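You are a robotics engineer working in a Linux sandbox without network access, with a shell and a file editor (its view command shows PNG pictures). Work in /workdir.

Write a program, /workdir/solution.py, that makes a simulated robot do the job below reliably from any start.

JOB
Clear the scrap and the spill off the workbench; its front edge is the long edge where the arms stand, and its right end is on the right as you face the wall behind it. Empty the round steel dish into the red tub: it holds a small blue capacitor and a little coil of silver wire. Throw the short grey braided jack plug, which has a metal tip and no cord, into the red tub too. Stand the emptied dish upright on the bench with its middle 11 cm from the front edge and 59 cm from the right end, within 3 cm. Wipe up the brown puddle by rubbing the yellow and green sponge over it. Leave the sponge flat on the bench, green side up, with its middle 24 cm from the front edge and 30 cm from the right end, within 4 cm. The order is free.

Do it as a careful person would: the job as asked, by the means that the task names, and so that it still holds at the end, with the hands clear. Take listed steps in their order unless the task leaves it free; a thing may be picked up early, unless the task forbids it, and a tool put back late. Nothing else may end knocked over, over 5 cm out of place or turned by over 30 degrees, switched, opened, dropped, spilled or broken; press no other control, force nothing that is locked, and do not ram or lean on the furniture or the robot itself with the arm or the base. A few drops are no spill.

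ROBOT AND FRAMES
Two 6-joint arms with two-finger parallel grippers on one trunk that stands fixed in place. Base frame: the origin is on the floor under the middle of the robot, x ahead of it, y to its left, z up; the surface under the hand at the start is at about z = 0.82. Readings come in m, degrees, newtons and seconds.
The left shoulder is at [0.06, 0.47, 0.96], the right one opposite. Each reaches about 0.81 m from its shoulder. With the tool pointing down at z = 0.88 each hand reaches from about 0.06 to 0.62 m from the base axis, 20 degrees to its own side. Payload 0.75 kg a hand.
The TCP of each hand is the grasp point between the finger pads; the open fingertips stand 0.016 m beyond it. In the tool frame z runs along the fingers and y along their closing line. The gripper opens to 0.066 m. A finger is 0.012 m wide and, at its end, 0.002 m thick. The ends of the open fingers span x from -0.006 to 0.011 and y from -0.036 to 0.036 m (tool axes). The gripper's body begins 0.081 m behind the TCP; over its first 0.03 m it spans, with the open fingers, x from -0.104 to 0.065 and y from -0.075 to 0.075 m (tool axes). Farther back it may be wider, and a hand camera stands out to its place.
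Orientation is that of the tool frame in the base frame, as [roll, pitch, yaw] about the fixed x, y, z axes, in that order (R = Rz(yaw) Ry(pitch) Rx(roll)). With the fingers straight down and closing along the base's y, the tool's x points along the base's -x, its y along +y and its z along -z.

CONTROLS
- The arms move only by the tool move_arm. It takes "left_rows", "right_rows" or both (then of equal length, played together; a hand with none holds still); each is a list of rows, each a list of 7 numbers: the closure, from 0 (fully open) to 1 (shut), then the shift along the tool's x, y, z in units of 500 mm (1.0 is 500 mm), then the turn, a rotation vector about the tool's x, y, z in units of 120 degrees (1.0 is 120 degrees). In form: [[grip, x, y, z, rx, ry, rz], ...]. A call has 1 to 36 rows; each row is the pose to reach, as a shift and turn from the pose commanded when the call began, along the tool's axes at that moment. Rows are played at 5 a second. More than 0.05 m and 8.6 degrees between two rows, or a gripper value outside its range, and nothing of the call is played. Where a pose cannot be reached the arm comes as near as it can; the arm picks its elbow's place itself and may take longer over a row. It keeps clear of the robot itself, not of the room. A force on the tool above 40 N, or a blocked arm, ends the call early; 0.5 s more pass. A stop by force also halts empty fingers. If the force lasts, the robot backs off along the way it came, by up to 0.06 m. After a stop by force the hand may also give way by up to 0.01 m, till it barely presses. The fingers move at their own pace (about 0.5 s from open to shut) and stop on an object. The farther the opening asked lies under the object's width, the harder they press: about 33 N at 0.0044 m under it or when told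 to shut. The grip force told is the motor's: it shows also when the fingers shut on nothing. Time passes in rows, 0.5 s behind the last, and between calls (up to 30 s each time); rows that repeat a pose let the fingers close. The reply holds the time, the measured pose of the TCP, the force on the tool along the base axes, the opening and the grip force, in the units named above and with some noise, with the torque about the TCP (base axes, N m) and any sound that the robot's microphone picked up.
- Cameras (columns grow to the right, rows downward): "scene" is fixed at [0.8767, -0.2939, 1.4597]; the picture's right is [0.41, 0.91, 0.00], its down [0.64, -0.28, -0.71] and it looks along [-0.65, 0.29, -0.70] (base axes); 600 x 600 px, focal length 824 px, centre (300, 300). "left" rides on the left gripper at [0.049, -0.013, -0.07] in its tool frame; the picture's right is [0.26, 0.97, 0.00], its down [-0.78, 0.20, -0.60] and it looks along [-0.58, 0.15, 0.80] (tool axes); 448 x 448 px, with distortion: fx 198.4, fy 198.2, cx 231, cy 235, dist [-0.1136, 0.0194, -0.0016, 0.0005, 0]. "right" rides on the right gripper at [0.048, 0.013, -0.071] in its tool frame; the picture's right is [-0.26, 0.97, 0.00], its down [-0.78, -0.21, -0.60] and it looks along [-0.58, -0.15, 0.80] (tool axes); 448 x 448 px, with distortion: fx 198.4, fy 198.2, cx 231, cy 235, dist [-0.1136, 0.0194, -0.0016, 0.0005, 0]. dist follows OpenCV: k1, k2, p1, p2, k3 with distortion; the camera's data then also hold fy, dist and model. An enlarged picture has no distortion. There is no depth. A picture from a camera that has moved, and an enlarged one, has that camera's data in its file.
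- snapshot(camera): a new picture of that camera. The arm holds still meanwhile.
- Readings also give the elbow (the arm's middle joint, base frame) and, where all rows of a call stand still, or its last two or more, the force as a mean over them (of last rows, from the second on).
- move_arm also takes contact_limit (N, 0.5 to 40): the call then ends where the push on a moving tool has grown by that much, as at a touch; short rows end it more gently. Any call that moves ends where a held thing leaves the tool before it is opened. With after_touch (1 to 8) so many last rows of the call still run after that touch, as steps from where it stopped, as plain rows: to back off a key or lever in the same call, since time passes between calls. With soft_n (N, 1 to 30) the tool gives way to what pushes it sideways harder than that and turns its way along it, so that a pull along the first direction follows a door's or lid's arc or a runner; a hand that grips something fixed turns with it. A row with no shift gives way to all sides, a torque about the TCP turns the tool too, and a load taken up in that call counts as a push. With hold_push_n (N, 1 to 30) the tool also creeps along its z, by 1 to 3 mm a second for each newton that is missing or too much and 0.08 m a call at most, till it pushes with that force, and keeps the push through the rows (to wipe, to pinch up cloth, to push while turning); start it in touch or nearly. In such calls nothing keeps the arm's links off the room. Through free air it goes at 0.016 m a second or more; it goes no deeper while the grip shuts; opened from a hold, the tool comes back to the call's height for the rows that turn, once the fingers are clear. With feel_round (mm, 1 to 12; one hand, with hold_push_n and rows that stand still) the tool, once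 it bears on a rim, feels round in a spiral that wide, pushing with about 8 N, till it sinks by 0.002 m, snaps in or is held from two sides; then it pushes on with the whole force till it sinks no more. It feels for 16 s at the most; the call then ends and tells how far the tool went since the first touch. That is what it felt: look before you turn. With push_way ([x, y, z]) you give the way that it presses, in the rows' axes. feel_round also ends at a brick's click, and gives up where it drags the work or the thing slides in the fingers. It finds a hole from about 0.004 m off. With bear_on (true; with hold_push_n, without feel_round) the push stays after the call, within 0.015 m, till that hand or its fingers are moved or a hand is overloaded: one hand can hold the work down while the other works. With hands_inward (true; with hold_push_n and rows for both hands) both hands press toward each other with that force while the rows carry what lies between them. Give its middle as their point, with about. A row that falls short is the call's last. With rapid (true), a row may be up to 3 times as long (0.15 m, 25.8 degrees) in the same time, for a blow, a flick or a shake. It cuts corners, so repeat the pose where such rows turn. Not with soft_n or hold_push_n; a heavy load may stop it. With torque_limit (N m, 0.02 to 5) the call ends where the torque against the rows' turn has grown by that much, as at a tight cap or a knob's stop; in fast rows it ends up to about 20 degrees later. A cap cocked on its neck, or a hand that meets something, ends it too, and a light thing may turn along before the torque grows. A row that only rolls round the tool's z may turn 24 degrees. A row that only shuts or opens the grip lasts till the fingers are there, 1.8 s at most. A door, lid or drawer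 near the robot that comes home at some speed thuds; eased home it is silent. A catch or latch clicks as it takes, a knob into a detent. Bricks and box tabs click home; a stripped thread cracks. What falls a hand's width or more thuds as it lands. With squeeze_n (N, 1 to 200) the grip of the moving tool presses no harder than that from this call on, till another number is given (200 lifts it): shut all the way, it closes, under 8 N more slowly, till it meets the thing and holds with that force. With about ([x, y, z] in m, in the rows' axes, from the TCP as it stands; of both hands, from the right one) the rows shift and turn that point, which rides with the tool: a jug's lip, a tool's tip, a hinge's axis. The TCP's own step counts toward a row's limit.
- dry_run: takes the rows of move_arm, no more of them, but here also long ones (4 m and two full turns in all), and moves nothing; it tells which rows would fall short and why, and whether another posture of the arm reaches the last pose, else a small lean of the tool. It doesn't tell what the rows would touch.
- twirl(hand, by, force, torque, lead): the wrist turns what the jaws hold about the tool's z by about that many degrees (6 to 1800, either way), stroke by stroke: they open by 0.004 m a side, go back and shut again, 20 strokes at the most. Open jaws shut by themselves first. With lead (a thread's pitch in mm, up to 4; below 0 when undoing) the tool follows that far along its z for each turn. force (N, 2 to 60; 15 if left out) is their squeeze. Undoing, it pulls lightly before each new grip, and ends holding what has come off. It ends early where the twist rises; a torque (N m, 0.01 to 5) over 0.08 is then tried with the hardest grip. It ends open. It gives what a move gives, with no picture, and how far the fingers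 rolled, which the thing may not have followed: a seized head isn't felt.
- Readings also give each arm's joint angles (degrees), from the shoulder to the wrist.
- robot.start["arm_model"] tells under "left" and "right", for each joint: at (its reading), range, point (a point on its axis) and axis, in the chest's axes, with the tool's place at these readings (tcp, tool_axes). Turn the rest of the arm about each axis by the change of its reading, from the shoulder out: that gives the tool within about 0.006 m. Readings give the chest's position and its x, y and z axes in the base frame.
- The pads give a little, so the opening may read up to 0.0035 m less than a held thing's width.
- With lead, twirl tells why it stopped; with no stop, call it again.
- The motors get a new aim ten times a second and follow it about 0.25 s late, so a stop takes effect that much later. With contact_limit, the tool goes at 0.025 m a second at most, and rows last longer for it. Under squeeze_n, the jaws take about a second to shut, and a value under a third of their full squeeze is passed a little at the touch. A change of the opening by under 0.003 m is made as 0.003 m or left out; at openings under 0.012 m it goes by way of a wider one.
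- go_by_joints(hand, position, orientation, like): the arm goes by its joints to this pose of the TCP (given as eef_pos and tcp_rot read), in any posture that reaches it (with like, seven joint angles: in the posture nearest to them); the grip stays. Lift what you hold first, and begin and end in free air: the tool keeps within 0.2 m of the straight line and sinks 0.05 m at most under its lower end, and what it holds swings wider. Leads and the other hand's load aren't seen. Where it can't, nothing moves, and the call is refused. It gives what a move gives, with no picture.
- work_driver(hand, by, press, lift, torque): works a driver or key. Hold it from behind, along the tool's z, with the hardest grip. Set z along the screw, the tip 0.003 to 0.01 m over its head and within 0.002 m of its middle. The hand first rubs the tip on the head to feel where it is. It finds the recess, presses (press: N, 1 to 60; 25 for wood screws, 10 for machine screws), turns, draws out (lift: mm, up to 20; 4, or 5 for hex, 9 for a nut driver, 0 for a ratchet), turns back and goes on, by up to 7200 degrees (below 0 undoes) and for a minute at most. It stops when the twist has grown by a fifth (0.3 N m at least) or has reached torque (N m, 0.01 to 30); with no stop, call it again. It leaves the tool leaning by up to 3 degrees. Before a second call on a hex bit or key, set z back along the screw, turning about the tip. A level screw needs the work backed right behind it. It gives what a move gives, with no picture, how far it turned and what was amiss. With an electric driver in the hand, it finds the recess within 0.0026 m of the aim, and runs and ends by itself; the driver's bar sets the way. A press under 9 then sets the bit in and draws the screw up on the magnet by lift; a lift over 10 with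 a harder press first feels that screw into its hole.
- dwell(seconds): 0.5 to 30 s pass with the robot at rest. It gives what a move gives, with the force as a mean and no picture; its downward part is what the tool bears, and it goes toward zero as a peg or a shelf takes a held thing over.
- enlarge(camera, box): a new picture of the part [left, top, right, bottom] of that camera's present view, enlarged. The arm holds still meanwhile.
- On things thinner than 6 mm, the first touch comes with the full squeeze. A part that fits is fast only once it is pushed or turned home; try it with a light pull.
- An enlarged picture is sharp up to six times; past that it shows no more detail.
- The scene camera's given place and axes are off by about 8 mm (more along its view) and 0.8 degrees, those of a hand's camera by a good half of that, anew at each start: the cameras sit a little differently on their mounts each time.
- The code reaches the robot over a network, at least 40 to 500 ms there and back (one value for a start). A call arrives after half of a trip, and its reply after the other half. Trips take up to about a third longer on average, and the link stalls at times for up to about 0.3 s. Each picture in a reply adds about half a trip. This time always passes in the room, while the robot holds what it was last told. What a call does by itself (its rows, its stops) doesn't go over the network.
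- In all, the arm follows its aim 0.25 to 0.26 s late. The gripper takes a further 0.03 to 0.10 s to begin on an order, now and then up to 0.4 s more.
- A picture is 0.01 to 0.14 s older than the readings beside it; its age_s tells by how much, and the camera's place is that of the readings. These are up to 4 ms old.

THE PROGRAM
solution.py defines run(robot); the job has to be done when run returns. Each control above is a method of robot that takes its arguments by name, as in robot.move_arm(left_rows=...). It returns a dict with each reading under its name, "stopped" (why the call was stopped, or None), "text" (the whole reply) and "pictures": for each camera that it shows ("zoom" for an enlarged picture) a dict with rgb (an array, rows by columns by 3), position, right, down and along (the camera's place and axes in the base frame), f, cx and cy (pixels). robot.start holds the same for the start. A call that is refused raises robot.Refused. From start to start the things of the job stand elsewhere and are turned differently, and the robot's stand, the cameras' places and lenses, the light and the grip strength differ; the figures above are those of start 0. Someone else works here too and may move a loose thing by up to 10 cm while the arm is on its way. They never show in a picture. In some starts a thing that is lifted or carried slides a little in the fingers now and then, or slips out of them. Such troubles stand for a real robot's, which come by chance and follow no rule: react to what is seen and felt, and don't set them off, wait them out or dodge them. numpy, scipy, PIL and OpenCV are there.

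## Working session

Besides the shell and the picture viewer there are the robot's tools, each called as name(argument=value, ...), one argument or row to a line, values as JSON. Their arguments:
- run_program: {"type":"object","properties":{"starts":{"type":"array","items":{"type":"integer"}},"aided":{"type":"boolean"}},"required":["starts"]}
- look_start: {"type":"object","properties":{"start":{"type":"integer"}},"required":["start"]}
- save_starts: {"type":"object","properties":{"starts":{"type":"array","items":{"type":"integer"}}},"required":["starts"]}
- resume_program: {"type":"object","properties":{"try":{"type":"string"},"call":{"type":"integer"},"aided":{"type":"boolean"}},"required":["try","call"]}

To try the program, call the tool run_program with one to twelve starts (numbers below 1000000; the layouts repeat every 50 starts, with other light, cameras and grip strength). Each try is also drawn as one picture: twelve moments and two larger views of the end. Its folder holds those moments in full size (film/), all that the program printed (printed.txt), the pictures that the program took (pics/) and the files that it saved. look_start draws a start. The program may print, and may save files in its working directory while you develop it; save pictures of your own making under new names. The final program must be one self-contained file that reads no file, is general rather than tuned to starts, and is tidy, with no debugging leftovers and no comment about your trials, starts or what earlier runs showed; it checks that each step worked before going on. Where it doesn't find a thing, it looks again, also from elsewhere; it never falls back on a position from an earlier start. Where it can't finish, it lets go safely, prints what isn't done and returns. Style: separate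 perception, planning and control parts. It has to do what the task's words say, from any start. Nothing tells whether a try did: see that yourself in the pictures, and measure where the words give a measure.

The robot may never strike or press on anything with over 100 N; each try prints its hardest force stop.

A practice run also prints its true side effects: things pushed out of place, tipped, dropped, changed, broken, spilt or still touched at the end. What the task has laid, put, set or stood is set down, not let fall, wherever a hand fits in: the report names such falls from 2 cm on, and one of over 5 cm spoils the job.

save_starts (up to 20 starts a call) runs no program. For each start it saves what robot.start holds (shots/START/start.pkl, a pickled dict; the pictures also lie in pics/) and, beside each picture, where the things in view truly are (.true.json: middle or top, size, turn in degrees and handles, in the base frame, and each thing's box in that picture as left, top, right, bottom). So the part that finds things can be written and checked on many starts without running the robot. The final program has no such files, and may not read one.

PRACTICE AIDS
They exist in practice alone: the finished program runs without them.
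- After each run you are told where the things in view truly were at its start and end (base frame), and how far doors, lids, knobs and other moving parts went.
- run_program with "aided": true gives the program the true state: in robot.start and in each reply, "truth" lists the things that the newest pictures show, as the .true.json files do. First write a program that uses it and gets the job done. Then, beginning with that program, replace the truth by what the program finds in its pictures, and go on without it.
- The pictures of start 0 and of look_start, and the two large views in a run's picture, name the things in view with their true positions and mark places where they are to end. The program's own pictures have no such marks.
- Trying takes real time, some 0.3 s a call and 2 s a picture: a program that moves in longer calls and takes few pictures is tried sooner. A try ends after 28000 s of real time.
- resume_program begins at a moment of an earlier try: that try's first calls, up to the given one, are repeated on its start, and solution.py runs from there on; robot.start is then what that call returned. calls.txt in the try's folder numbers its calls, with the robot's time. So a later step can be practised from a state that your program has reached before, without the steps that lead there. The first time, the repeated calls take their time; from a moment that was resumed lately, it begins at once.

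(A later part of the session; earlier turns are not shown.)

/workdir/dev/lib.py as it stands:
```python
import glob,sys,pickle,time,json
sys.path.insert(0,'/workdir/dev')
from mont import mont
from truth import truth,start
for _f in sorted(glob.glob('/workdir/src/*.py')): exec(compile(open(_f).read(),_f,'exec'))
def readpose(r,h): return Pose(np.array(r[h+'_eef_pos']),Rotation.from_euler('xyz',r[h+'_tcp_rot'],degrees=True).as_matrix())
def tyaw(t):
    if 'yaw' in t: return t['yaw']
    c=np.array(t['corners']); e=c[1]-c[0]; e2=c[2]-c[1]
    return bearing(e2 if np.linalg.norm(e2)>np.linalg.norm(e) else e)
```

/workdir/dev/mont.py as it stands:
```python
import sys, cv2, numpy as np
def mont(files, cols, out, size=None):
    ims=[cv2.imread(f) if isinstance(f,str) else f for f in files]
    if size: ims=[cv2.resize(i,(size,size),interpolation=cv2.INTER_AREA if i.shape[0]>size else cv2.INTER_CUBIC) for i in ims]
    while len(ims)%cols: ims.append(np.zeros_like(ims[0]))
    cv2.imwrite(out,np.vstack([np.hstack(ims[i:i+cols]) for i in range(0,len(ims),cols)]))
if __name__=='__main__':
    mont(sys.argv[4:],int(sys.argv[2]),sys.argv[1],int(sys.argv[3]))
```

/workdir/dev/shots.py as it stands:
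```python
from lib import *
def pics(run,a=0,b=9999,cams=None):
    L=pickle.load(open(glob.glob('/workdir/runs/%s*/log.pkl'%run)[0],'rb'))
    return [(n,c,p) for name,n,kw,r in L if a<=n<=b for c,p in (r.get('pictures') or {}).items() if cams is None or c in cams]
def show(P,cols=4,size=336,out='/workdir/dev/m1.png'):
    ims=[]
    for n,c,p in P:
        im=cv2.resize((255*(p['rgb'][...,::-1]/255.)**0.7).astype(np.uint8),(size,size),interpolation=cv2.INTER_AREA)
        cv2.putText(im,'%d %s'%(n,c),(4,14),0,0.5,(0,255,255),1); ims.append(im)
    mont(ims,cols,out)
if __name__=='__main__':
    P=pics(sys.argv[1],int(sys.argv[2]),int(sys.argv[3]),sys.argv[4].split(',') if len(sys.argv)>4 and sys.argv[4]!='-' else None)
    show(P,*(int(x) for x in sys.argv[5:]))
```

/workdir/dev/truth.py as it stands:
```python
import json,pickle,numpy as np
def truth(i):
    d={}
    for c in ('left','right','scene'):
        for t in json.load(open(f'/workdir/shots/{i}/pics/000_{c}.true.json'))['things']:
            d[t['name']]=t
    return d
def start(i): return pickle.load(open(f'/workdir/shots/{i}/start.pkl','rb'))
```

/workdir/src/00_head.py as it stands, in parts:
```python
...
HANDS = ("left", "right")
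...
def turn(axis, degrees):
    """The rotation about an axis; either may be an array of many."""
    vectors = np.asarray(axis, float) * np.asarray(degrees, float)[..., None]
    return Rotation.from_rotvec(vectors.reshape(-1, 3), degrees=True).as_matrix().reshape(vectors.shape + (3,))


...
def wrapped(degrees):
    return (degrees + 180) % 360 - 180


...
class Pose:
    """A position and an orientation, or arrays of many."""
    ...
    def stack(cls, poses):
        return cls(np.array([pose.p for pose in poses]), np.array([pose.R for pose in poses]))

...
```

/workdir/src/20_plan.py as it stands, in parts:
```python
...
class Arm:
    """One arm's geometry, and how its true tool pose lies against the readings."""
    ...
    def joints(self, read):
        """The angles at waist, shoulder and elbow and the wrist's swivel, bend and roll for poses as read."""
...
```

View /workdir/dev/m1.png

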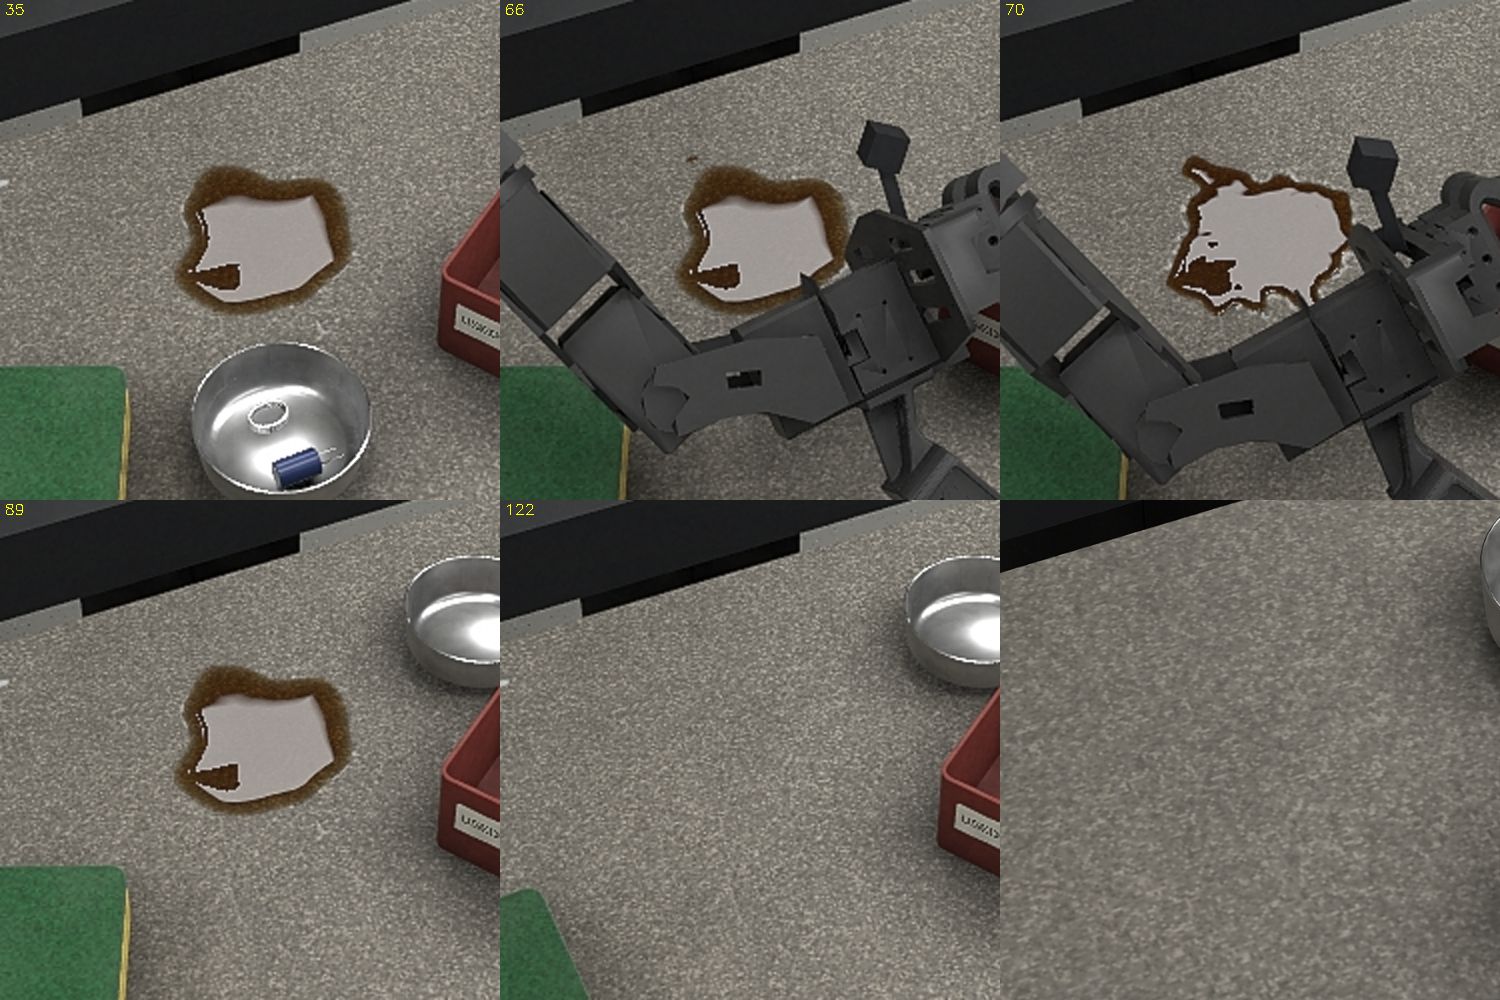

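run_program(
  starts=[2,3,4,5,6,7,8,9],
  aided=true,
)

```text
start 2: the program ran to its end; ended at 313 s after 126 calls; force stops 1, the hardest at 40 N; side effects: sponge tipped; sponge was laid on the spill, not wiped over it; picture: runs/012_start2/film.png
truly, at the start (base frame, m): blue capacitor middle [0.497, -0.024, 0.83], turned -90.0 degrees; red battery recycling tub middle [0.468, 0.204, 0.847], turned -37.0 degrees; tinned wire coil middle [0.465, -0.03, 0.827], turned -90.0 degrees; braided jack plug middle [0.327, 0.277, 0.824], turned -163.0 degrees; steel dish middle [0.48, -0.03, 0.834], turned -90.0 degrees; workbench front strip top [0.365, 0.45, 0.82], turned -90.0 degrees; sponge middle [0.299, -0.122, 0.836]; green filter board middle [0.6, 0.02, 0.826], turned -82.0 degrees; battery pack middle [0.606, 0.342, 0.829], turned -89.0 degrees; back cover middle [0.61, 0.334, 0.824], turned -89.0 degrees; bench cleaner bottle middle [0.55, -0.37, 0.932], turned -90.0 degrees; bench cleaner bottle trigger middle [0.55, -0.339, 1.0], turned to -0.0 degrees (shut 0.0, open 20.0); small hex driver middle [0.693, 0.178, 0.826], turned -154.0 degrees; precision screwdriver middle [0.685, 0.234, 0.825], turned -131.0 degrees
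truly, at the end (base frame, m): blue capacitor middle [0.456, 0.241, 0.828], turned -62.0 degrees; red battery recycling tub middle [0.458, 0.197, 0.847], turned -35.0 degrees; steel dish middle [0.356, 0.146, 0.834], turned -69.0 degrees; workbench front strip top [0.365, 0.45, 0.82], turned -90.0 degrees; sponge middle [0.297, -0.094, 0.853]; bench cleaner bottle trigger middle [0.55, -0.339, 1.0], turned to -0.0 degrees (shut 0.0, open 20.0); microfibre cloth middle [0.368, -0.282, 0.823], its own corners [[0.275, -0.185, 0.823], [0.269, -0.37, 0.823], [0.455, -0.377, 0.823], [0.461, -0.191, 0.823]], 100% lying open; bench cleaner bottle middle [0.55, -0.37, 0.932], turned -90.0 degrees; open radio middle [0.61, 0.506, 0.845], turned -90.0 degrees; battery pack middle [0.606, 0.342, 0.829], turned -89.0 degrees; back cover middle [0.61, 0.334, 0.824], turned -89.0 degrees
truly, parts that move: bench cleaner bottle trigger turns from 0 (shut) to 20 (open) degrees: -0 at the start, -0 to -0 on the way, -0 at the end

start 3: the program ran to its end; ended at 297 s after 120 calls; force stops 0; side effects: none; picture: runs/012_start3/film.png
truly, at the start (base frame, m): blue capacitor middle [0.497, -0.124, 0.83], turned -90.0 degrees; red battery recycling tub middle [0.487, 0.05, 0.847], turned -165.0 degrees; tinned wire coil middle [0.465, -0.13, 0.827], turned -90.0 degrees; braided jack plug middle [0.474, 0.151, 0.824], turned 19.0 degrees; steel dish middle [0.48, -0.13, 0.834], turned -90.0 degrees; workbench front strip top [0.365, 0.35, 0.82], turned -90.0 degrees; sponge middle [0.299, -0.21, 0.836]; microfibre cloth middle [0.368, -0.382, 0.823], its own corners [[0.275, -0.284, 0.823], [0.269, -0.47, 0.823], [0.455, -0.477, 0.823],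 [0.461, -0.291, 0.823]], 100% lying open; bench cleaner bottle trigger middle [0.55, -0.439, 1.0], turned to -0.0 degrees (shut 0.0, open 20.0); green filter board middle [0.6, -0.08, 0.826], turned -82.0 degrees; battery pack middle [0.605, 0.243, 0.829], turned -89.0 degrees; back cover middle [0.61, 0.234, 0.824], turned -89.0 degrees; bench cleaner bottle middle [0.55, -0.47, 0.932], turned -90.0 degrees
truly, at the end (base frame, m): blue capacitor middle [0.483, 0.032, 0.83], turned 176.0 degrees; red battery recycling tub middle [0.487, 0.05, 0.847], turned -165.0 degrees; tinned wire coil middle [0.503, 0.089, 0.825], turned 127.0 degrees; braided jack plug middle [0.492, 0.041, 0.826], turned -96.0 degrees; steel dish middle [0.348, 0.05, 0.834], turned 23.0 degrees; sponge middle [0.475, -0.25, 0.836]; bench cleaner bottle trigger middle [0.55, -0.439, 1.0], turned to -0.0 degrees (shut 0.0, open 20.0); microfibre cloth middle [0.368, -0.382, 0.823], its own corners [[0.275, -0.284, 0.823], [0.269, -0.47, 0.823], [0.455, -0.477, 0.823], [0.461, -0.291, 0.823]], 100% lying open; bench cleaner bottle middle [0.55, -0.47, 0.932], turned -90.0 degrees; flux brush middle [0.581, -0.37, 0.828], turned -10.0 degrees
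truly, parts that move: bench cleaner bottle trigger turns from 0 (shut) to 20 (open) degrees: -0 at the start, -0 to -0 on the way, -0 at the end

start 4: the program ran to its end; ended at 306 s after 123 calls; force stops 0; side effects: none; picture: runs/012_start4/film.png
truly, at the start (base frame, m): blue capacitor middle [0.547, -0.074, 0.83], turned -90.0 degrees; red battery recycling tub middle [0.518, 0.202, 0.847], turned 96.0 degrees; tinned wire coil middle [0.515, -0.08, 0.827], turned -90.0 degrees; braided jack plug middle [0.4, 0.204, 0.824], turned 108.0 degrees; steel dish middle [0.53, -0.08, 0.834], turned -90.0 degrees; workbench front strip top [0.415, 0.4, 0.82], turned -90.0 degrees; sponge middle [0.443, -0.181, 0.836]; bench cleaner bottle middle [0.6, -0.42, 0.932], turned -90.0 degrees
truly, at the end (base frame, m): blue capacitor middle [0.505, 0.179, 0.828], turned -5.0 degrees; red battery recycling tub middle [0.518, 0.215, 0.847], turned 88.0 degrees; tinned wire coil middle [0.53, 0.206, 0.825], turned -20.0 degrees; braided jack plug middle [0.52, 0.221, 0.826], turned 168.0 degrees; steel dish middle [0.406, 0.093, 0.834], turned -40.0 degrees; sponge middle [0.527, -0.196, 0.836]; microfibre cloth middle [0.418, -0.332, 0.823], its own corners [[0.325, -0.235, 0.823], [0.319, -0.42, 0.823], [0.505, -0.427, 0.823], [0.511, -0.241, 0.823]], 100% lying open; bench cleaner bottle trigger middle [0.6, -0.389, 1.0], turned to -0.0 degrees (shut 0.0, open 20.0); bench cleaner bottle middle [0.6, -0.42, 0.932], turned -90.0 degrees
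truly, parts that move: bench cleaner bottle trigger turns from 0 (shut) to 20 (open) degrees: -0 at the start, -0 to -0 on the way, -0 at the end

start 5: the program ran to its end; ended at 233 s after 102 calls; force stops 0; side effects: sponge is still touched; picture: runs/012_start5/film.png
truly, at the start (base frame, m): blue capacitor middle [0.447, -0.024, 0.83], turned -90.0 degrees; red battery recycling tub middle [0.42, 0.13, 0.847], turned -90.0 degrees; tinned wire coil middle [0.415, -0.03, 0.827], turned -90.0 degrees; braided jack plug middle [0.31, 0.132, 0.824], turned 7.0 degrees; steel dish middle [0.43, -0.03, 0.834], turned -90.0 degrees; workbench front strip top [0.315, 0.45, 0.82], turned -90.0 degrees; sponge middle [0.278, -0.11, 0.836]; microfibre cloth middle [0.318, -0.282, 0.823], its own corners [[0.225, -0.185, 0.823], [0.219, -0.37, 0.823], [0.405, -0.377, 0.823], [0.411, -0.191, 0.823]], 100% lying open; bench cleaner bottle middle [0.5, -0.37, 0.932], turned -90.0 degrees; green filter board middle [0.55, 0.02, 0.826], turned -82.0 degrees; flux brush middle [0.531, -0.27, 0.828], turned -10.0 degrees; flux pen's cap middle [0.592, -0.131, 0.826], turned 0.0 degrees; flux pen middle [0.592, -0.084, 0.826], turned 0.0 degrees; soldering iron middle [0.686, -0.15, 0.9], turned 0.0 degrees; battery pack middle [0.556, 0.342, 0.829], turned -89.0 degrees; small hex driver middle [0.643, 0.178, 0.826], turned -154.0 degrees
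truly, at the end (base frame, m): blue capacitor middle [0.386, 0.115, 0.828], turned 81.0 degrees; red battery recycling tub middle [0.42, 0.13, 0.847], turned -90.0 degrees; tinned wire coil middle [0.402, 0.113, 0.829], turned -63.0 degrees; braided jack plug middle [0.422, 0.132, 0.826], turned -37.0 degrees; steel dish middle [0.305, 0.138, 0.834], turned -153.0 degrees; sponge middle [0.34, 0.021, 0.836]; green filter board middle [0.55, 0.02, 0.826], turned -82.0 degrees; flux pen middle [0.592, -0.084, 0.826], turned 0.0 degrees; flux pen's cap middle [0.592, -0.131, 0.826], turned 0.0 degrees; microfibre cloth middle [0.318, -0.282, 0.823], its own corners [[0.225, -0.185, 0.823], [0.219, -0.37, 0.823], [0.405, -0.377, 0.823], [0.411, -0.191, 0.823]], 100% lying open; small hex driver middle [0.643, 0.178, 0.826], turned -154.0 degrees; solder reel middle [0.678, -0.067, 0.834], turned -90.0 degrees; black battery wire middle [0.534, 0.416, 0.843]; flux brush middle [0.531, -0.27, 0.828], turned -10.0 degrees; soldering iron middle [0.686, -0.15, 0.9], turned 0.0 degrees; open radio middle [0.56, 0.506, 0.845], turned -90.0 degrees
truly, parts that move: bench cleaner bottle trigger turns from 0 (shut) to 20 (open) degrees: -0 at the start, -0 to -0 on the way, -0 at the end; soldering station switch turns from -12 (shut) to 12 (open) degrees: -12 at the start, -12 to -12 on the way, -12 at the end
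topped(reply["stopped"])
<run_path>.Stopped: stopped in row 13 (right hand): the held thing left the tool; the commanded pose is now the measured one

start 6: the program ran to its end; ended at 247 s after 99 calls; force stops 0; side effects: sponge tipped; sponge is still touched; sponge was laid on the spill, not wiped over it; picture: runs/012_start6/film.png
truly, at the start (base frame, m): blue capacitor middle [0.547, -0.024, 0.83], turned -90.0 degrees; red battery recycling tub middle [0.535, 0.132, 0.847], turned -5.0 degrees; tinned wire coil middle [0.515, -0.03, 0.827], turned -90.0 degrees; braided jack plug middle [0.44, 0.114, 0.824], turned 42.0 degrees; steel dish middle [0.53, -0.03, 0.834], turned -90.0 degrees; workbench front strip top [0.415, 0.45, 0.82], turned -90.0 degrees; sponge middle [0.365, -0.094, 0.836]; microfibre cloth middle [0.418, -0.282, 0.823], its own corners [[0.325, -0.184, 0.823], [0.319, -0.37, 0.823], [0.505, -0.377, 0.823], [0.511, -0.191, 0.823]], 100% lying open; bench cleaner bottle trigger middle [0.6, -0.339, 1.0], turned to -0.0 degrees (shut 0.0, open 20.0)
truly, at the end (base frame, m): blue capacitor middle [0.474, 0.122, 0.828], turned 65.0 degrees; red battery recycling tub middle [0.515, 0.131, 0.847], turned -19.0 degrees; tinned wire coil middle [0.523, 0.157, 0.825], turned 108.0 degrees; braided jack plug middle [0.519, 0.134, 0.826], turned 137.0 degrees; steel dish middle [0.406, 0.144, 0.834], turned -52.0 degrees; sponge middle [0.358, -0.085, 0.853]; microfibre cloth middle [0.418, -0.282, 0.823], its own corners [[0.325, -0.184, 0.823], [0.319, -0.37, 0.823], [0.505, -0.377, 0.823], [0.511, -0.191, 0.823]], 100% lying open; green filter board middle [0.65, 0.02, 0.826], turned -82.0 degrees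; flux pen middle [0.692, -0.083, 0.826], turned 0.0 degrees; flux pen's cap middle [0.692, -0.131, 0.826], turned 0.0 degrees; flux brush middle [0.631, -0.27, 0.828], turned -10.0 degrees; bench cleaner bottle middle [0.6, -0.37, 0.932], turned -90.0 degrees; solder reel middle [0.778, -0.067, 0.834], turned -90.0 degrees; soldering iron's cord middle [0.792, -0.167, 0.845]
truly, parts that move: bench cleaner bottle trigger turns from 0 (shut) to 20 (open) degrees: -0 at the start, -0 to -0 on the way, -0 at the end; soldering station switch turns from -12 (shut) to 12 (open) degrees: -12 at the start, -12 to -12 on the way, -12 at the end
spill, grip)[1]]
                                       ~~~~~~~~~~~~~~~~~~~~~~~~~~~~~~~~~~~~~~~~~~~~~^^^
TypeError: 'NoneType' object is not iterable

start 7: the program ran to its end; ended at 225 s after 104 calls; force stops 0; side effects: sponge is still touched; picture: runs/012_start7/film.png
truly, at the start (base frame, m): blue capacitor middle [0.497, -0.074, 0.83], turned -90.0 degrees; red battery recycling tub middle [0.472, 0.095, 0.847], turned -109.0 degrees; tinned wire coil middle [0.465, -0.08, 0.827], turned -90.0 degrees; braided jack plug middle [0.367, 0.172, 0.824], turned 85.0 degrees; steel dish middle [0.48, -0.08, 0.834], turned -90.0 degrees; workbench front strip top [0.365, 0.4, 0.82], turned -90.0 degrees; sponge middle [0.283, -0.163, 0.836]; microfibre cloth middle [0.368, -0.332, 0.823], its own corners [[0.275, -0.234, 0.823], [0.269, -0.42, 0.823], [0.455, -0.427, 0.823], [0.461, -0.241, 0.823]], 100% lying open; green filter board middle [0.6, -0.03, 0.826], turned -82.0 degrees; battery pack middle [0.605, 0.293, 0.829], turned -89.0 degrees; back cover middle [0.61, 0.284, 0.824],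 turned -89.0 degrees; small hex driver middle [0.693, 0.128, 0.826], turned -154.0 degrees; precision screwdriver middle [0.685, 0.184, 0.825], turned -131.0 degrees
truly, at the end (base frame, m): blue capacitor middle [0.444, 0.126, 0.828], turned 71.0 degrees; red battery recycling tub middle [0.472, 0.095, 0.847], turned -109.0 degrees; tinned wire coil middle [0.483, 0.124, 0.825], turned -165.0 degrees; braided jack plug middle [0.488, 0.085, 0.826], turned 178.0 degrees; steel dish middle [0.353, 0.091, 0.834], turned -39.0 degrees; sponge middle [0.38, -0.027, 0.836]; green filter board middle [0.6, -0.03, 0.826], turned -82.0 degrees; flux pen middle [0.642, -0.133, 0.826], turned 0.0 degrees; flux pen's cap middle [0.642, -0.181, 0.826], turned 0.0 degrees; microfibre cloth middle [0.368, -0.332, 0.823], its own corners [[0.275, -0.234, 0.823], [0.269, -0.42, 0.823], [0.455, -0.427, 0.823], [0.461, -0.241, 0.823]], 100% lying open; small hex driver middle [0.693, 0.128, 0.826], turned -154.0 degrees; solder reel middle [0.728, -0.117, 0.834], turned -90.0 degrees; flux brush middle [0.581, -0.32, 0.828], turned -10.0 degrees; tinner lid middle [0.765, -0.02, 0.832], turned -90.0 degrees; tip tinner tin middle [0.765, -0.02, 0.826], turned -90.0 degrees; back cover middle [0.61, 0.284, 0.824], turned -89.0 degrees
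truly, parts that move: bench cleaner bottle trigger turns from 0 (shut) to 20 (open) degrees: -0 at the start, -0 to -0 on the way, -0 at the end; soldering station switch turns from -12 (shut) to 12 (open) degrees: -12 at the start, -12 to -12 on the way, -12 at the end; temperature dial turns from -135 (shut) to 135 (open) degrees: -45 at the start, -45 to -45 on the way, -45 at the end
topped(reply["stopped"])
<run_path>.Stopped: stopped in row 12 (right hand): the held thing left the tool; the commanded pose is now the measured one

start 8: the program ran to its end; ended at 223 s after 101 calls; force stops 1, the hardest at 40 N; side effects: sponge tipped; picture: runs/012_start8/film.png
truly, at the start (base frame, m): blue capacitor middle [0.497, -0.074, 0.83], turned -90.0 degrees; red battery recycling tub middle [0.457, 0.082, 0.847], turned -103.0 degrees; tinned wire coil middle [0.465, -0.08, 0.827], turned -90.0 degrees; braided jack plug middle [0.34, 0.151, 0.824], turned 134.0 degrees; steel dish middle [0.48, -0.08, 0.834], turned -90.0 degrees; workbench front strip top [0.365, 0.4, 0.82], turned -90.0 degrees; sponge middle [0.4, -0.183, 0.836]; microfibre cloth middle [0.368, -0.332, 0.823], its own corners [[0.275, -0.235, 0.823], [0.269, -0.42, 0.823], [0.455, -0.427, 0.823], [0.461, -0.241, 0.823]], 100% lying open; bench cleaner bottle trigger middle [0.55, -0.389, 1.0], turned to -0.0 degrees (shut 0.0, open 20.0); bench cleaner bottle middle [0.55, -0.42, 0.932], turned -90.0 degrees; green filter board middle [0.6, -0.03, 0.826], turned -82.0 degrees; flux brush middle [0.581, -0.32, 0.828], turned -10.0 degrees; flux pen's cap middle [0.642, -0.181, 0.826], turned 0.0 degrees; flux pen middle [0.642, -0.134, 0.826], turned 0.0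 degrees; soldering iron middle [0.736, -0.2, 0.9], turned 0.0 degrees
truly, at the end (base frame, m): blue capacitor middle [0.481, 0.104, 0.828], turned -105.0 degrees; red battery recycling tub middle [0.457, 0.082, 0.847], turned -103.0 degrees; tinned wire coil middle [0.464, 0.11, 0.825], turned -125.0 degrees; braided jack plug middle [0.46, 0.079, 0.826], turned 170.0 degrees; steel dish middle [0.361, 0.083, 0.834], turned -59.0 degrees; sponge middle [0.349, -0.066, 0.852]; green filter board middle [0.6, -0.03, 0.826], turned -82.0 degrees; flux pen middle [0.642, -0.134, 0.826], turned 0.0 degrees; flux pen's cap middle [0.642, -0.181, 0.826], turned 0.0 degrees; microfibre cloth middle [0.368, -0.332, 0.823], its own corners [[0.275, -0.235, 0.823], [0.269, -0.42, 0.823], [0.455, -0.427, 0.823], [0.461, -0.241, 0.823]], 100% lying open; small hex driver middle [0.693, 0.128, 0.826], turned -154.0 degrees; flux brush middle [0.581, -0.32, 0.828], turned -10.0 degrees; precision screwdriver middle [0.685, 0.184, 0.825], turned -131.0 degrees; tinner lid middle [0.765, -0.02, 0.832], turned -90.0 degrees; soldering iron's cord middle [0.742, -0.217, 0.845]; back cover middle [0.61, 0.284, 0.824], turned -89.0 degrees
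truly, parts that move: bench cleaner bottle trigger turns from 0 (shut) to 20 (open) degrees: -0 at the start, -0 to -0 on the way, -0 at the end
ow 20 (right hand): the force on the tool passed its limit at 40 N (the readings are from after the stop); the commanded pose is now the measured one

start 9: the program ran to its end; ended at 19 s after 13 calls; force stops 0; side effects: sponge was laid on the spill, not wiped over it; picture: runs/012_start9/film.png
truly, at the start (base frame, m): blue capacitor middle [0.547, -0.124, 0.83], turned -90.0 degrees; red battery recycling tub middle [0.517, -0.008, 0.847], turned 173.0 degrees; tinned wire coil middle [0.515, -0.13, 0.827], turned -90.0 degrees; braided jack plug middle [0.505, 0.166, 0.824], turned -127.0 degrees; steel dish middle [0.53, -0.13, 0.834], turned -90.0 degrees; workbench front strip top [0.415, 0.35, 0.82], turned -90.0 degrees; sponge middle [0.373, -0.227, 0.836]; microfibre cloth middle [0.418, -0.382, 0.823], its own corners [[0.325, -0.284, 0.823], [0.319, -0.47, 0.823], [0.505, -0.477, 0.823], [0.511, -0.291, 0.823]], 100% lying open; bench cleaner bottle trigger middle [0.6, -0.439, 1.0], turned to -0.0 degrees (shut 0.0, open 20.0); bench cleaner bottle middle [0.6, -0.47, 0.932], turned -90.0 degrees; flux brush middle [0.631, -0.37, 0.828], turned -10.0 degrees; green filter board middle [0.65, -0.08, 0.826], turned -82.0 degrees; flux pen's cap middle [0.692, -0.231, 0.826], turned 0.0 degrees; flux pen middle [0.692, -0.183, 0.826], turned 0.0 degrees
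truly, at the end (base frame, m): blue capacitor middle [0.547, -0.124, 0.83], turned -90.0 degrees; red battery recycling tub middle [0.517, -0.008, 0.847], turned 173.0 degrees; tinned wire coil middle [0.515, -0.13, 0.827], turned -90.0 degrees; braided jack plug middle [0.505, 0.166, 0.824], turned -127.0 degrees; steel dish middle [0.53, -0.13, 0.834], turned -90.0 degrees; workbench front strip top [0.415, 0.35, 0.82], turned -90.0 degrees; sponge middle [0.373, -0.227, 0.836]; microfibre cloth middle [0.418, -0.382, 0.823], its own corners [[0.325, -0.284, 0.823], [0.319, -0.47, 0.823], [0.505, -0.477, 0.823], [0.511, -0.291, 0.823]], 100% lying open; bench cleaner bottle trigger middle [0.6, -0.439, 1.0], turned to -0.0 degrees (shut 0.0, open 20.0); bench cleaner bottle middle [0.6, -0.47, 0.932], turned -90.0 degrees
truly, parts that move: bench cleaner bottle trigger turns from 0 (shut) to 20 (open) degrees: -0 at the start, -0 to -0 on the way, -0 at the end
pth(plug.xy) > 0 and others.gap(at_height(plug.xy)[None]) > 0.008:
       ^^^^^^^^^^^^^^^^
AttributeError: 'NoneType' object has no attribute 'depth'
```

```bash
cd /workdir; for s in 2 6 8 5 7; do echo == $s; awk '/plan_straddle/{f=1} f' runs/012_start$s/notes.txt | grep -v "^ *File\|^    \|route" | cut -c1-190 | head -19; done
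```

```text
== 2
 89 202.6 plan_straddle 0 right
 91 211.3     moved right Pose([ 0.3015 -0.1345  0.9075] yaw 18.8 tilt 12.0) err [ 2.6  2.9 -4.3] [-0.3  0.3 -0.4] F [-7.7, -11, 0.1] w 0.0661
 92 211.3   look right 67 Pose([ 0.3025 -0.1272  0.9004] yaw 19.6 tilt 12.8) [-4.3 -2.2 -3.4] [-0.2 -2.7  4.4]
 92 211.3 find sponge Thing(0.2982 -0.1270 19.4) true [[0.299, -0.122, 0.836], None, None]
 93 215.3     moved right Pose([ 0.3008 -0.1344  0.8805] yaw 19.4 tilt 12.0) err [ 2.5  2.8 -4. ] [-0.1  0.1  0.1] F [2.2, 3.8, 6.3] w 0.0661
 95 221.4     moved right Pose([ 0.2955 -0.1194  0.845 ] yaw 19.4 tilt 0.0) err [-1.1 -1.4 -7.2] [-0.8  0.3 -0.1] F [1.8, 1.7, -5.2] w 0.0661
 96 221.4   look right 22 Pose([ 0.2949 -0.1208  0.8382] yaw 19.8 tilt 1.3) [-3.8 -2.2 -3. ] [ 0.2 -1.9  4.9]
 97 224.2 grip right [0.042] 0.042 0.1
 98 225.7     moved right Pose([ 0.2952 -0.1192  0.8542] yaw 19.7 tilt 1.1) err [-0.3 -1.3 -2.1] [-0.6  0.3  0. ] F [0.8, -0.3, -8.3] w 0.042
 98 225.7 plan_wipe 102.9 Pose([0.344 0.04  0.82 ] yaw -135.0 tilt 180.0) 90
101 241.6     moved right Pose([0.3437 0.0398 0.8542] yaw -134.7 tilt 1.1) err [-1.   0.2 -1.6] [-0.4  0.2  0.1] F [-16.6, -31.5, -2] w 0.042
102 241.6   look right 77 Pose([0.3469 0.0432 0.8517] yaw -135.5 tilt 1.6) [ 0.3  1.  -3.9] [-0.5 -2.6  4. ]
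107 267.2     moved right Pose([0.3477 0.0398 0.8352] yaw -134.7 tilt 1.1) err [10.1 -5.8 -0.1] [-0.1 -0.3 -1. ] F [18.8, 27, -2.2] w 0.0416
108 269.0     moved right Pose([0.3437 0.0398 0.8572] yaw -134.7 tilt 1.1) err [-6.7  1.9 -6.1] [-0.7  0.4  0.8] F [0.3, -1.4, -8] w 0.042
108 269.0 plan_sponge_rest -0.5409 Thing(0.4761 -0.1485 0.0) [-0.068 -0.     0.   ]
111 283.4     moved right Pose([ 0.4764 -0.1486  0.8542] yaw 0.3 tilt 1.1) err [-1.1 -0.9  0.8] [ 0.5  0.3 -0.5] F [19.2, 14.5, -3.1] w 0.042
112 283.4   look right 75 Pose([ 0.4717 -0.1528  0.8562] yaw 0.2 tilt 2.1) [-3.4 -2.3 -2.7] [-0.5 -2.1  4.4]
113 286.5     moved right Pose([ 0.4764 -0.1486  0.8392] yaw 0.3 tilt 1.1) err [ 2.2 -0.4  6.1] [ 0.9 -0.6 -0.2] F [-14.6, -11.2, 2.2] w 0.042
114 287.6     moved right Pose([ 0.4764 -0.1486  0.8392] yaw 0.3 tilt 1.1) err [ 1.1  0.1 -0.1] [ 0.3  0.1 -0.2] F [-19.3, -15.1, -0.8] w 0.042
== 6
 90 221.0 plan_straddle 0 right
 92 230.3     moved right Pose([ 0.3692 -0.1023  0.9075] yaw 2.8 tilt 12.0) err [ 3.   2.1 -5.7] [-0.5  0.1 -0.1] F [-9.5, -12, 0.2] w 0.0661
 93 230.3   look right 73 Pose([ 0.3676 -0.1003  0.9054] yaw -0.1 tilt 11.8) [-1.2  2.1  3.3] [ 4.3  2.1 -4.2]
 93 230.3 find sponge Thing(0.3683 -0.0952 3.0) true [[0.365, -0.094, 0.836], None, None]
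 94 234.7     moved right Pose([ 0.3687 -0.1031  0.8805] yaw 3.0 tilt 12.0) err [1.5 4.3 0.9] [ 0.3 -0.1 -0.1] F [3.7, 2.5, 5.3] w 0.0661
 96 241.5     moved right Pose([ 0.3679 -0.0872  0.845 ] yaw 3.0 tilt 0.0) err [-1.3 -1.4 -7. ] [-0.6  0.6 -0.1] F [-0.7, -3.2, 11.4] w 0.0655
 97 241.5   look right 64 Pose([ 0.3641 -0.0891  0.8349] yaw 2.8 tilt 0.9) [-3.6  1.7  0.2] [ 4.2  2.1 -4.3]
 98 244.9 grip right [0.042] 0.0427 1.5
 99 246.6     moved right Pose([ 0.3633 -0.0859  0.8495] yaw 2.8 tilt 0.5) err [ -2.1  -3.2 -10.6] [-1.2  0.9 -0. ] F [-2.7, -3.2, -7.2] w 0.0425
 99 246.6 plan_wipe inf None None
 99 246.6 Traceback (most recent call last):
TypeError: 'NoneType' object is not iterable

== 8
 88 184.1 plan_straddle 0 right
 90 192.6     moved right Pose([ 0.4055 -0.1916  0.9075] yaw 7.2 tilt 12.0) err [ 0.7  1.5 -9.5] [-0.6  1.   0.2] F [-12.6, -8.8, 0.9] w 0.066
 91 192.6   look right 66 Pose([ 0.4067 -0.1891  0.9005] yaw 5.9 tilt 12.2) [1.1 2.  2.3] [ 2.   0.3 -4.1]
 91 192.6 find sponge Thing(0.4041 -0.1847 7.7) true [[0.4, -0.183, 0.836], None, None]
 92 196.2     moved right Pose([ 0.4052 -0.1925  0.8805] yaw 7.7 tilt 12.0) err [0.5 1.3 0.8] [ 0.3 -0.2  0.1] F [3.3, 1.1, 5] w 0.066
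 94 202.4     moved right Pose([ 0.403  -0.1768  0.845 ] yaw 7.7 tilt 0.0) err [-1.2 -1.4 -8.3] [-0.6  0.6  0.1] F [-1.2, -1, 11.3] w 0.0658
 95 202.4   look right 13 Pose([ 0.401  -0.1773  0.8351] yaw 7.7 tilt 0.7) [0.3 2.9 0.7] [ 2.2  0.2 -4.2]
 96 204.9 grip right [0.042] 0.0434 5.3
 97 206.3     moved right Pose([ 0.4009 -0.177   0.8501] yaw 7.5 tilt 0.7) err [ -1.6  -0.5 -10.7] [-0.7  0.9  0.4] F [-1.9, -0.5, -7.3] w 0.0416
 97 206.3 plan_wipe 0.05764 Pose([ 0.384 -0.092  0.82 ] yaw 45.0 tilt 180.0) 96
 98 212.6     moved right Pose([ 0.3841 -0.0918  0.8501] yaw 44.8 tilt 0.7) err [0.3 1.4 1.3] [ 0.  -0.4  0.2] F [-12.5, -16, -0.3] w 0.0416
 99 212.6   look right 80 Pose([ 0.3834 -0.0917  0.8523] yaw 45.4 tilt 0.3) [-0.6  1.7  1.6] [ 2.5  0.3 -3.9]
101 223.4 STOP stopped in row 20 (right hand): the force on the tool passed its limit at 40 N (the readings are from after the stop); the commanded pose is now the measured one
101 223.4 Traceback (most recent call last):
<run_path>.Stopped: stopped in row 20 (right hand): the force on the tool passed its limit at 40 N (the readings are from after the stop); the commanded pose is now the measured one

== 5
 89 190.7 plan_straddle 0.2506 right
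 91 199.5     moved right Pose([ 0.2755 -0.1023  0.9075] yaw 32.6 tilt 12.0) err [ 0.1 -0.5 -7.4] [-0.9  0.3  0.1] F [-6.8, -13, 0.8] w 0.066
 92 199.5   look right 74 Pose([ 0.2762 -0.0997  0.9012] yaw 33.8 tilt 11.7) [0.9 1.6 0.5] [ 0.7 -2.2 -3. ]
 92 199.5 find sponge Thing(0.2790 -0.1091 32.6) true [[0.278, -0.11, 0.836], None, None]
 93 203.4     moved right Pose([ 0.2748 -0.1025  0.8805] yaw 32.6 tilt 12.0) err [-1.  -2.6 -7.5] [-1.   0.5 -0.1] F [-3.8, -5.6, 2.5] w 0.066
 94 208.3     moved right Pose([ 0.2833 -0.1158  0.845 ] yaw 32.6 tilt 0.0) err [-1.7 -2.3 -7.4] [-1.   0.6 -0. ] F [2, 2.3, 5.6] w 0.066
 95 208.3   look right 66 Pose([ 0.2799 -0.1187  0.8366] yaw 32.7 tilt 2.5) [-0.8  1.  -0.5] [-0.3 -1.4 -2.9]
 96 211.3 grip right [0.042] 0.0439 7.4
 97 212.7     moved right Pose([ 0.2801 -0.1185  0.8511] yaw 32.7 tilt 2.4) err [ 0.2 -1.6 -8.2] [-1.   0.7 -0.2] F [0.6, -0.1, -9.2] w 0.0436
 97 212.7 plan_wipe 0.677 Pose([ 0.344 -0.028  0.82 ] yaw 60.0 tilt 180.0) 90
 98 218.3     moved right Pose([ 0.3441 -0.0273  0.8511] yaw 60.1 tilt 2.4) err [2.5 0.6 4. ] [-0.1 -0.3 -0. ] F [-13.1, -18.5, -0.4] w 0.0436
 99 218.3   look right 72 Pose([ 0.3478 -0.0273  0.8555] yaw 59.4 tilt 2.7) [ 0.4  0.5 -0.1] [-0.6 -1.4 -3.6]
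102 233.2 STOP stopped in row 13 (right hand): the held thing left the tool; the commanded pose is now the measured one
102 233.2 Traceback (most recent call last):
<run_path>.Stopped: stopped in row 13 (right hand): the held thing left the tool; the commanded pose is now the measured one

== 7
 90 182.7 plan_straddle 0.09557 right
 92 190.4     moved right Pose([ 0.2914 -0.1584  0.9075] yaw -245.9 tilt 12.0) err [ 1.3 -1.2 -7.2] [-0.9  0.4  0.3] F [-10, -11.7, -1.4] w 0.066
 93 190.4   look right 49 Pose([ 0.2986 -0.1616  0.8983] yaw -244.4 tilt 10.9) [ 4.  -2.4 -2.4] [-1.5 -1.5  3.4]
 93 190.4 find sponge Thing(0.2836 -0.1618 114.0) true [[0.283, -0.163, 0.836], None, None]
 94 193.7     moved right Pose([ 0.2908 -0.1586  0.8805] yaw -246.0 tilt 12.0) err [ 0.2  0.5 -6.7] [-0.7  0.4  0.2] F [2.8, 1.9, 6] w 0.066
 95 198.4     moved right Pose([ 0.2763 -0.165   0.845 ] yaw -246.0 tilt 0.0) err [-1.  -2.4 -7.9] [-1.   0.5  0.3] F [2.8, 1.9, 6.6] w 0.066
 96 198.4   look right 46 Pose([ 0.2743 -0.1658  0.8381] yaw -245.5 tilt 1.4) [ 3.  -0.8 -1.4] [-1.8 -1.5  3.6]
 97 200.9 STOP stopped in row 2 (right hand): the held thing left the tool; the commanded pose is now the measured one
 98 202.4 grip right [0.042] 0.043 7
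 99 203.8     moved right Pose([ 0.2737 -0.1663  0.8526] yaw -245.9 tilt 1.5) err [-0.3 -0.7 -2.1] [-0.4  0.2  0.1] F [-1.1, -0.4, -9.9] w 0.043
 99 203.8 plan_wipe 0.05819 Pose([ 0.38  -0.088  0.82 ] yaw 45.0 tilt 180.0) 90
100 211.1     moved right Pose([ 0.3804 -0.088   0.8526] yaw 45.1 tilt 1.5) err [-0.7 -0.9  0. ] [ 0.2  0.3 -0.3] F [-14.5, -14.1, 0] w 0.043
101 211.1   look right 65 Pose([ 0.3766 -0.0886  0.8516] yaw 44.6 tilt 1.9) [-0.1 -0.5 -2.4] [-1.7 -1.5  3.4]
104 225.4 STOP stopped in row 12 (right hand): the held thing left the tool; the commanded pose is now the measured one
104 225.4 Traceback (most recent call last):
<run_path>.Stopped: stopped in row 12 (right hand): the held thing left the tool; the commanded pose is now the measured one
```

```bash
cd /workdir/dev; python - <<'E'
from shots import *
P=[]
for s,a,b in ((2,89,102),(6,90,99),(8,88,100),(5,89,100),(7,90,102)):
    Q=pics('012_start%d'%s,a,b)[:4]
    P+=Q+[Q[-1]]*(4-len(Q))
show(P,4,330)
E
```

```text
(no output)
```

View /workdir/dev/m1.png

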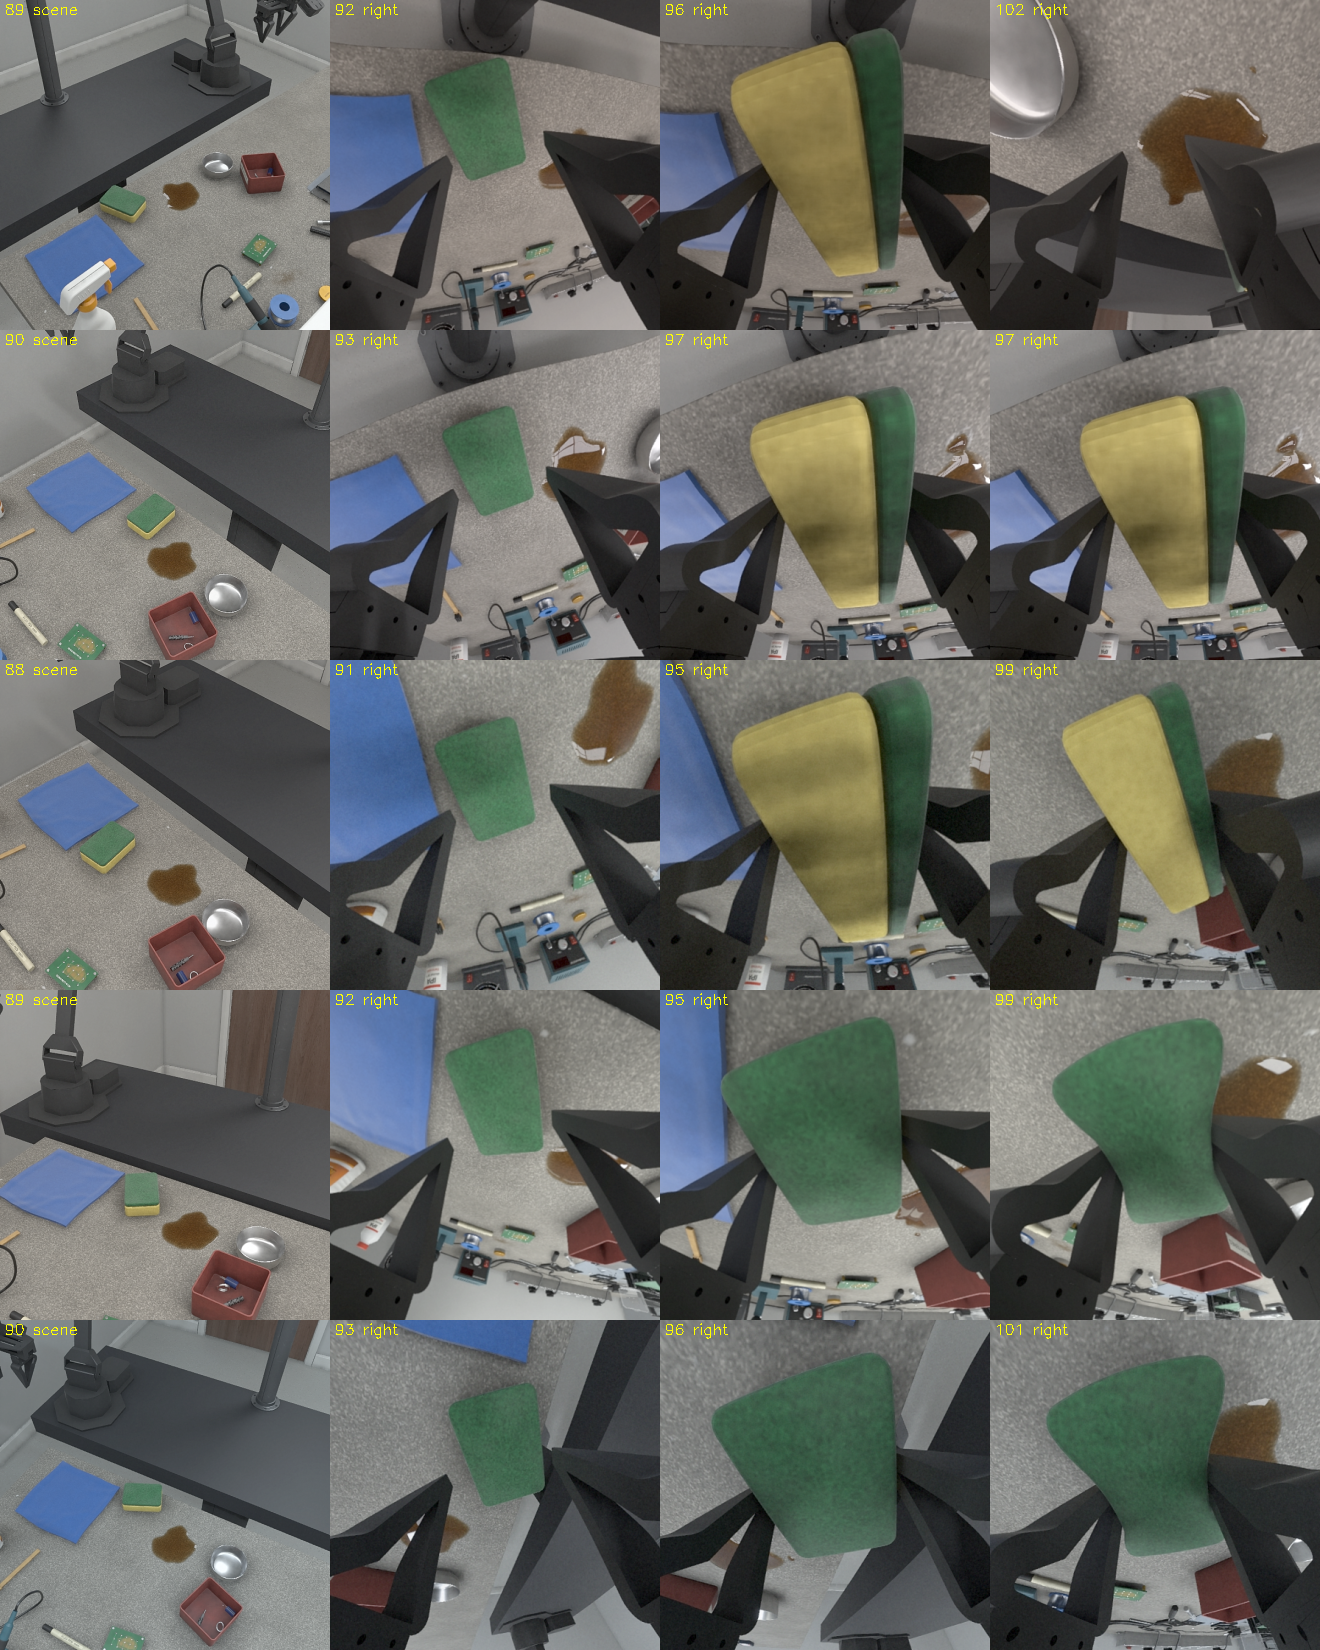

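```bash
cd /workdir/dev; cat > lagdata.py <<'E'
from lib import *
def moves(run):
    L=pickle.load(open(run+'/log.pkl','rb')); st=L[0][3]
    arms={h:Arm(st['arm_model'][h],np.array(st['chest position'])) for h in HANDS}
    cmd={h:readpose(st,h) for h in HANDS}; meas=dict(cmd); out=[]
    for name,n,kw,r in L:
        if name!='move_arm': continue
        for h in HANDS:
            rows=kw.get(h+'_rows')
            if not rows: continue
            rows=np.array(rows); P=Pose.stack([cmd[h]]+[cmd[h]@Pose(x[1:4]*0.5,turn(x[4:],120)) for x in rows])
            m=readpose(r,h)
            out.append(dict(n=n,h=h,q=arms[h].joints(P),m=arms[h].joints(m),m0=arms[h].joints(meas[h]),stop=r['stopped'],dp=m.p-P.p[-1],F=r[h+'_force'],ja=r[h+'_joint angles'],z=m.p[2]))
            cmd[h]=m if r['stopped'] else P[-1]; meas[h]=m
    return out
if __name__=='__main__':
    np.set_printoptions(precision=2,suppress=True,linewidth=200,floatmode='fixed')
    for o in moves('/workdir/runs/'+sys.argv[1]):
        if o['h']==sys.argv[2] and int(sys.argv[3])<=o['n']<=int(sys.argv[4]):
            q=o['q']; print(o['n'],len(q)-1,'lead',wrapped(q[-1]-o['m']),'lastdq',wrapped(q[-1]-q[-2])[:3],'moved',wrapped(o['m']-o['m0'])[:3],'q',o['m'][1:3].round(),'STOP' if o['stop'] else '')
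E
python lagdata.py 012_start8 right 30 100
```

```text
89 22 lead [ 0.28  0.47 -0.26  0.01 -0.41  0.01] lastdq [ 0.74  2.28 -1.47] moved [26.86 36.29 -4.32] q [27.00 86.00] 
90 3 lead [ 0.15  0.30 -0.08  0.05 -0.55 -0.13] lastdq [0.00 0.00 0.00] moved [ 1.58  4.84 -3.55] q [32.00 82.00] 
92 5 lead [ 0.22  0.53  0.45 -0.54 -0.44 -0.04] lastdq [0.02 0.23 0.81] moved [0.14 0.03 4.06] q [32.00 86.00] 
93 22 lead [ 0.12  0.55  0.45 -0.12 -0.23  0.11] lastdq [0.03 0.21 0.35] moved [ 6.62  8.20 -5.42] q [40.00 81.00] 
94 3 lead [ 0.21  1.00  0.34 -0.08 -0.25  0.16] lastdq [0.12 0.88 0.03] moved [0.01 0.17 0.41] q [41.00 81.00] 
96 5 lead [ 0.21  1.01  0.34 -0.19 -0.21  0.02] lastdq [0.00 0.00 0.00] moved [-0.00 -0.01  0.01] q [41.00 81.00] 
97 4 lead [ 0.13 -1.36 -0.49 -0.12  0.18 -0.12] lastdq [ 0.00 -0.36 -0.20] moved [ 0.11 -0.00 -0.91] q [41.00 80.00] 
98 14 lead [ 0.09  0.58 -0.37  0.09  0.22 -0.31] lastdq [-0.00 -0.00  0.00] moved [  8.84   7.11 -15.37] q [48.00 65.00] 
100 22 lead [ 0.56  0.89 -0.27  0.32 -0.46  0.65] lastdq [ 1.52  0.22 -0.40] moved [ 0.64  6.49 -8.46] q [54.00 57.00] 
```

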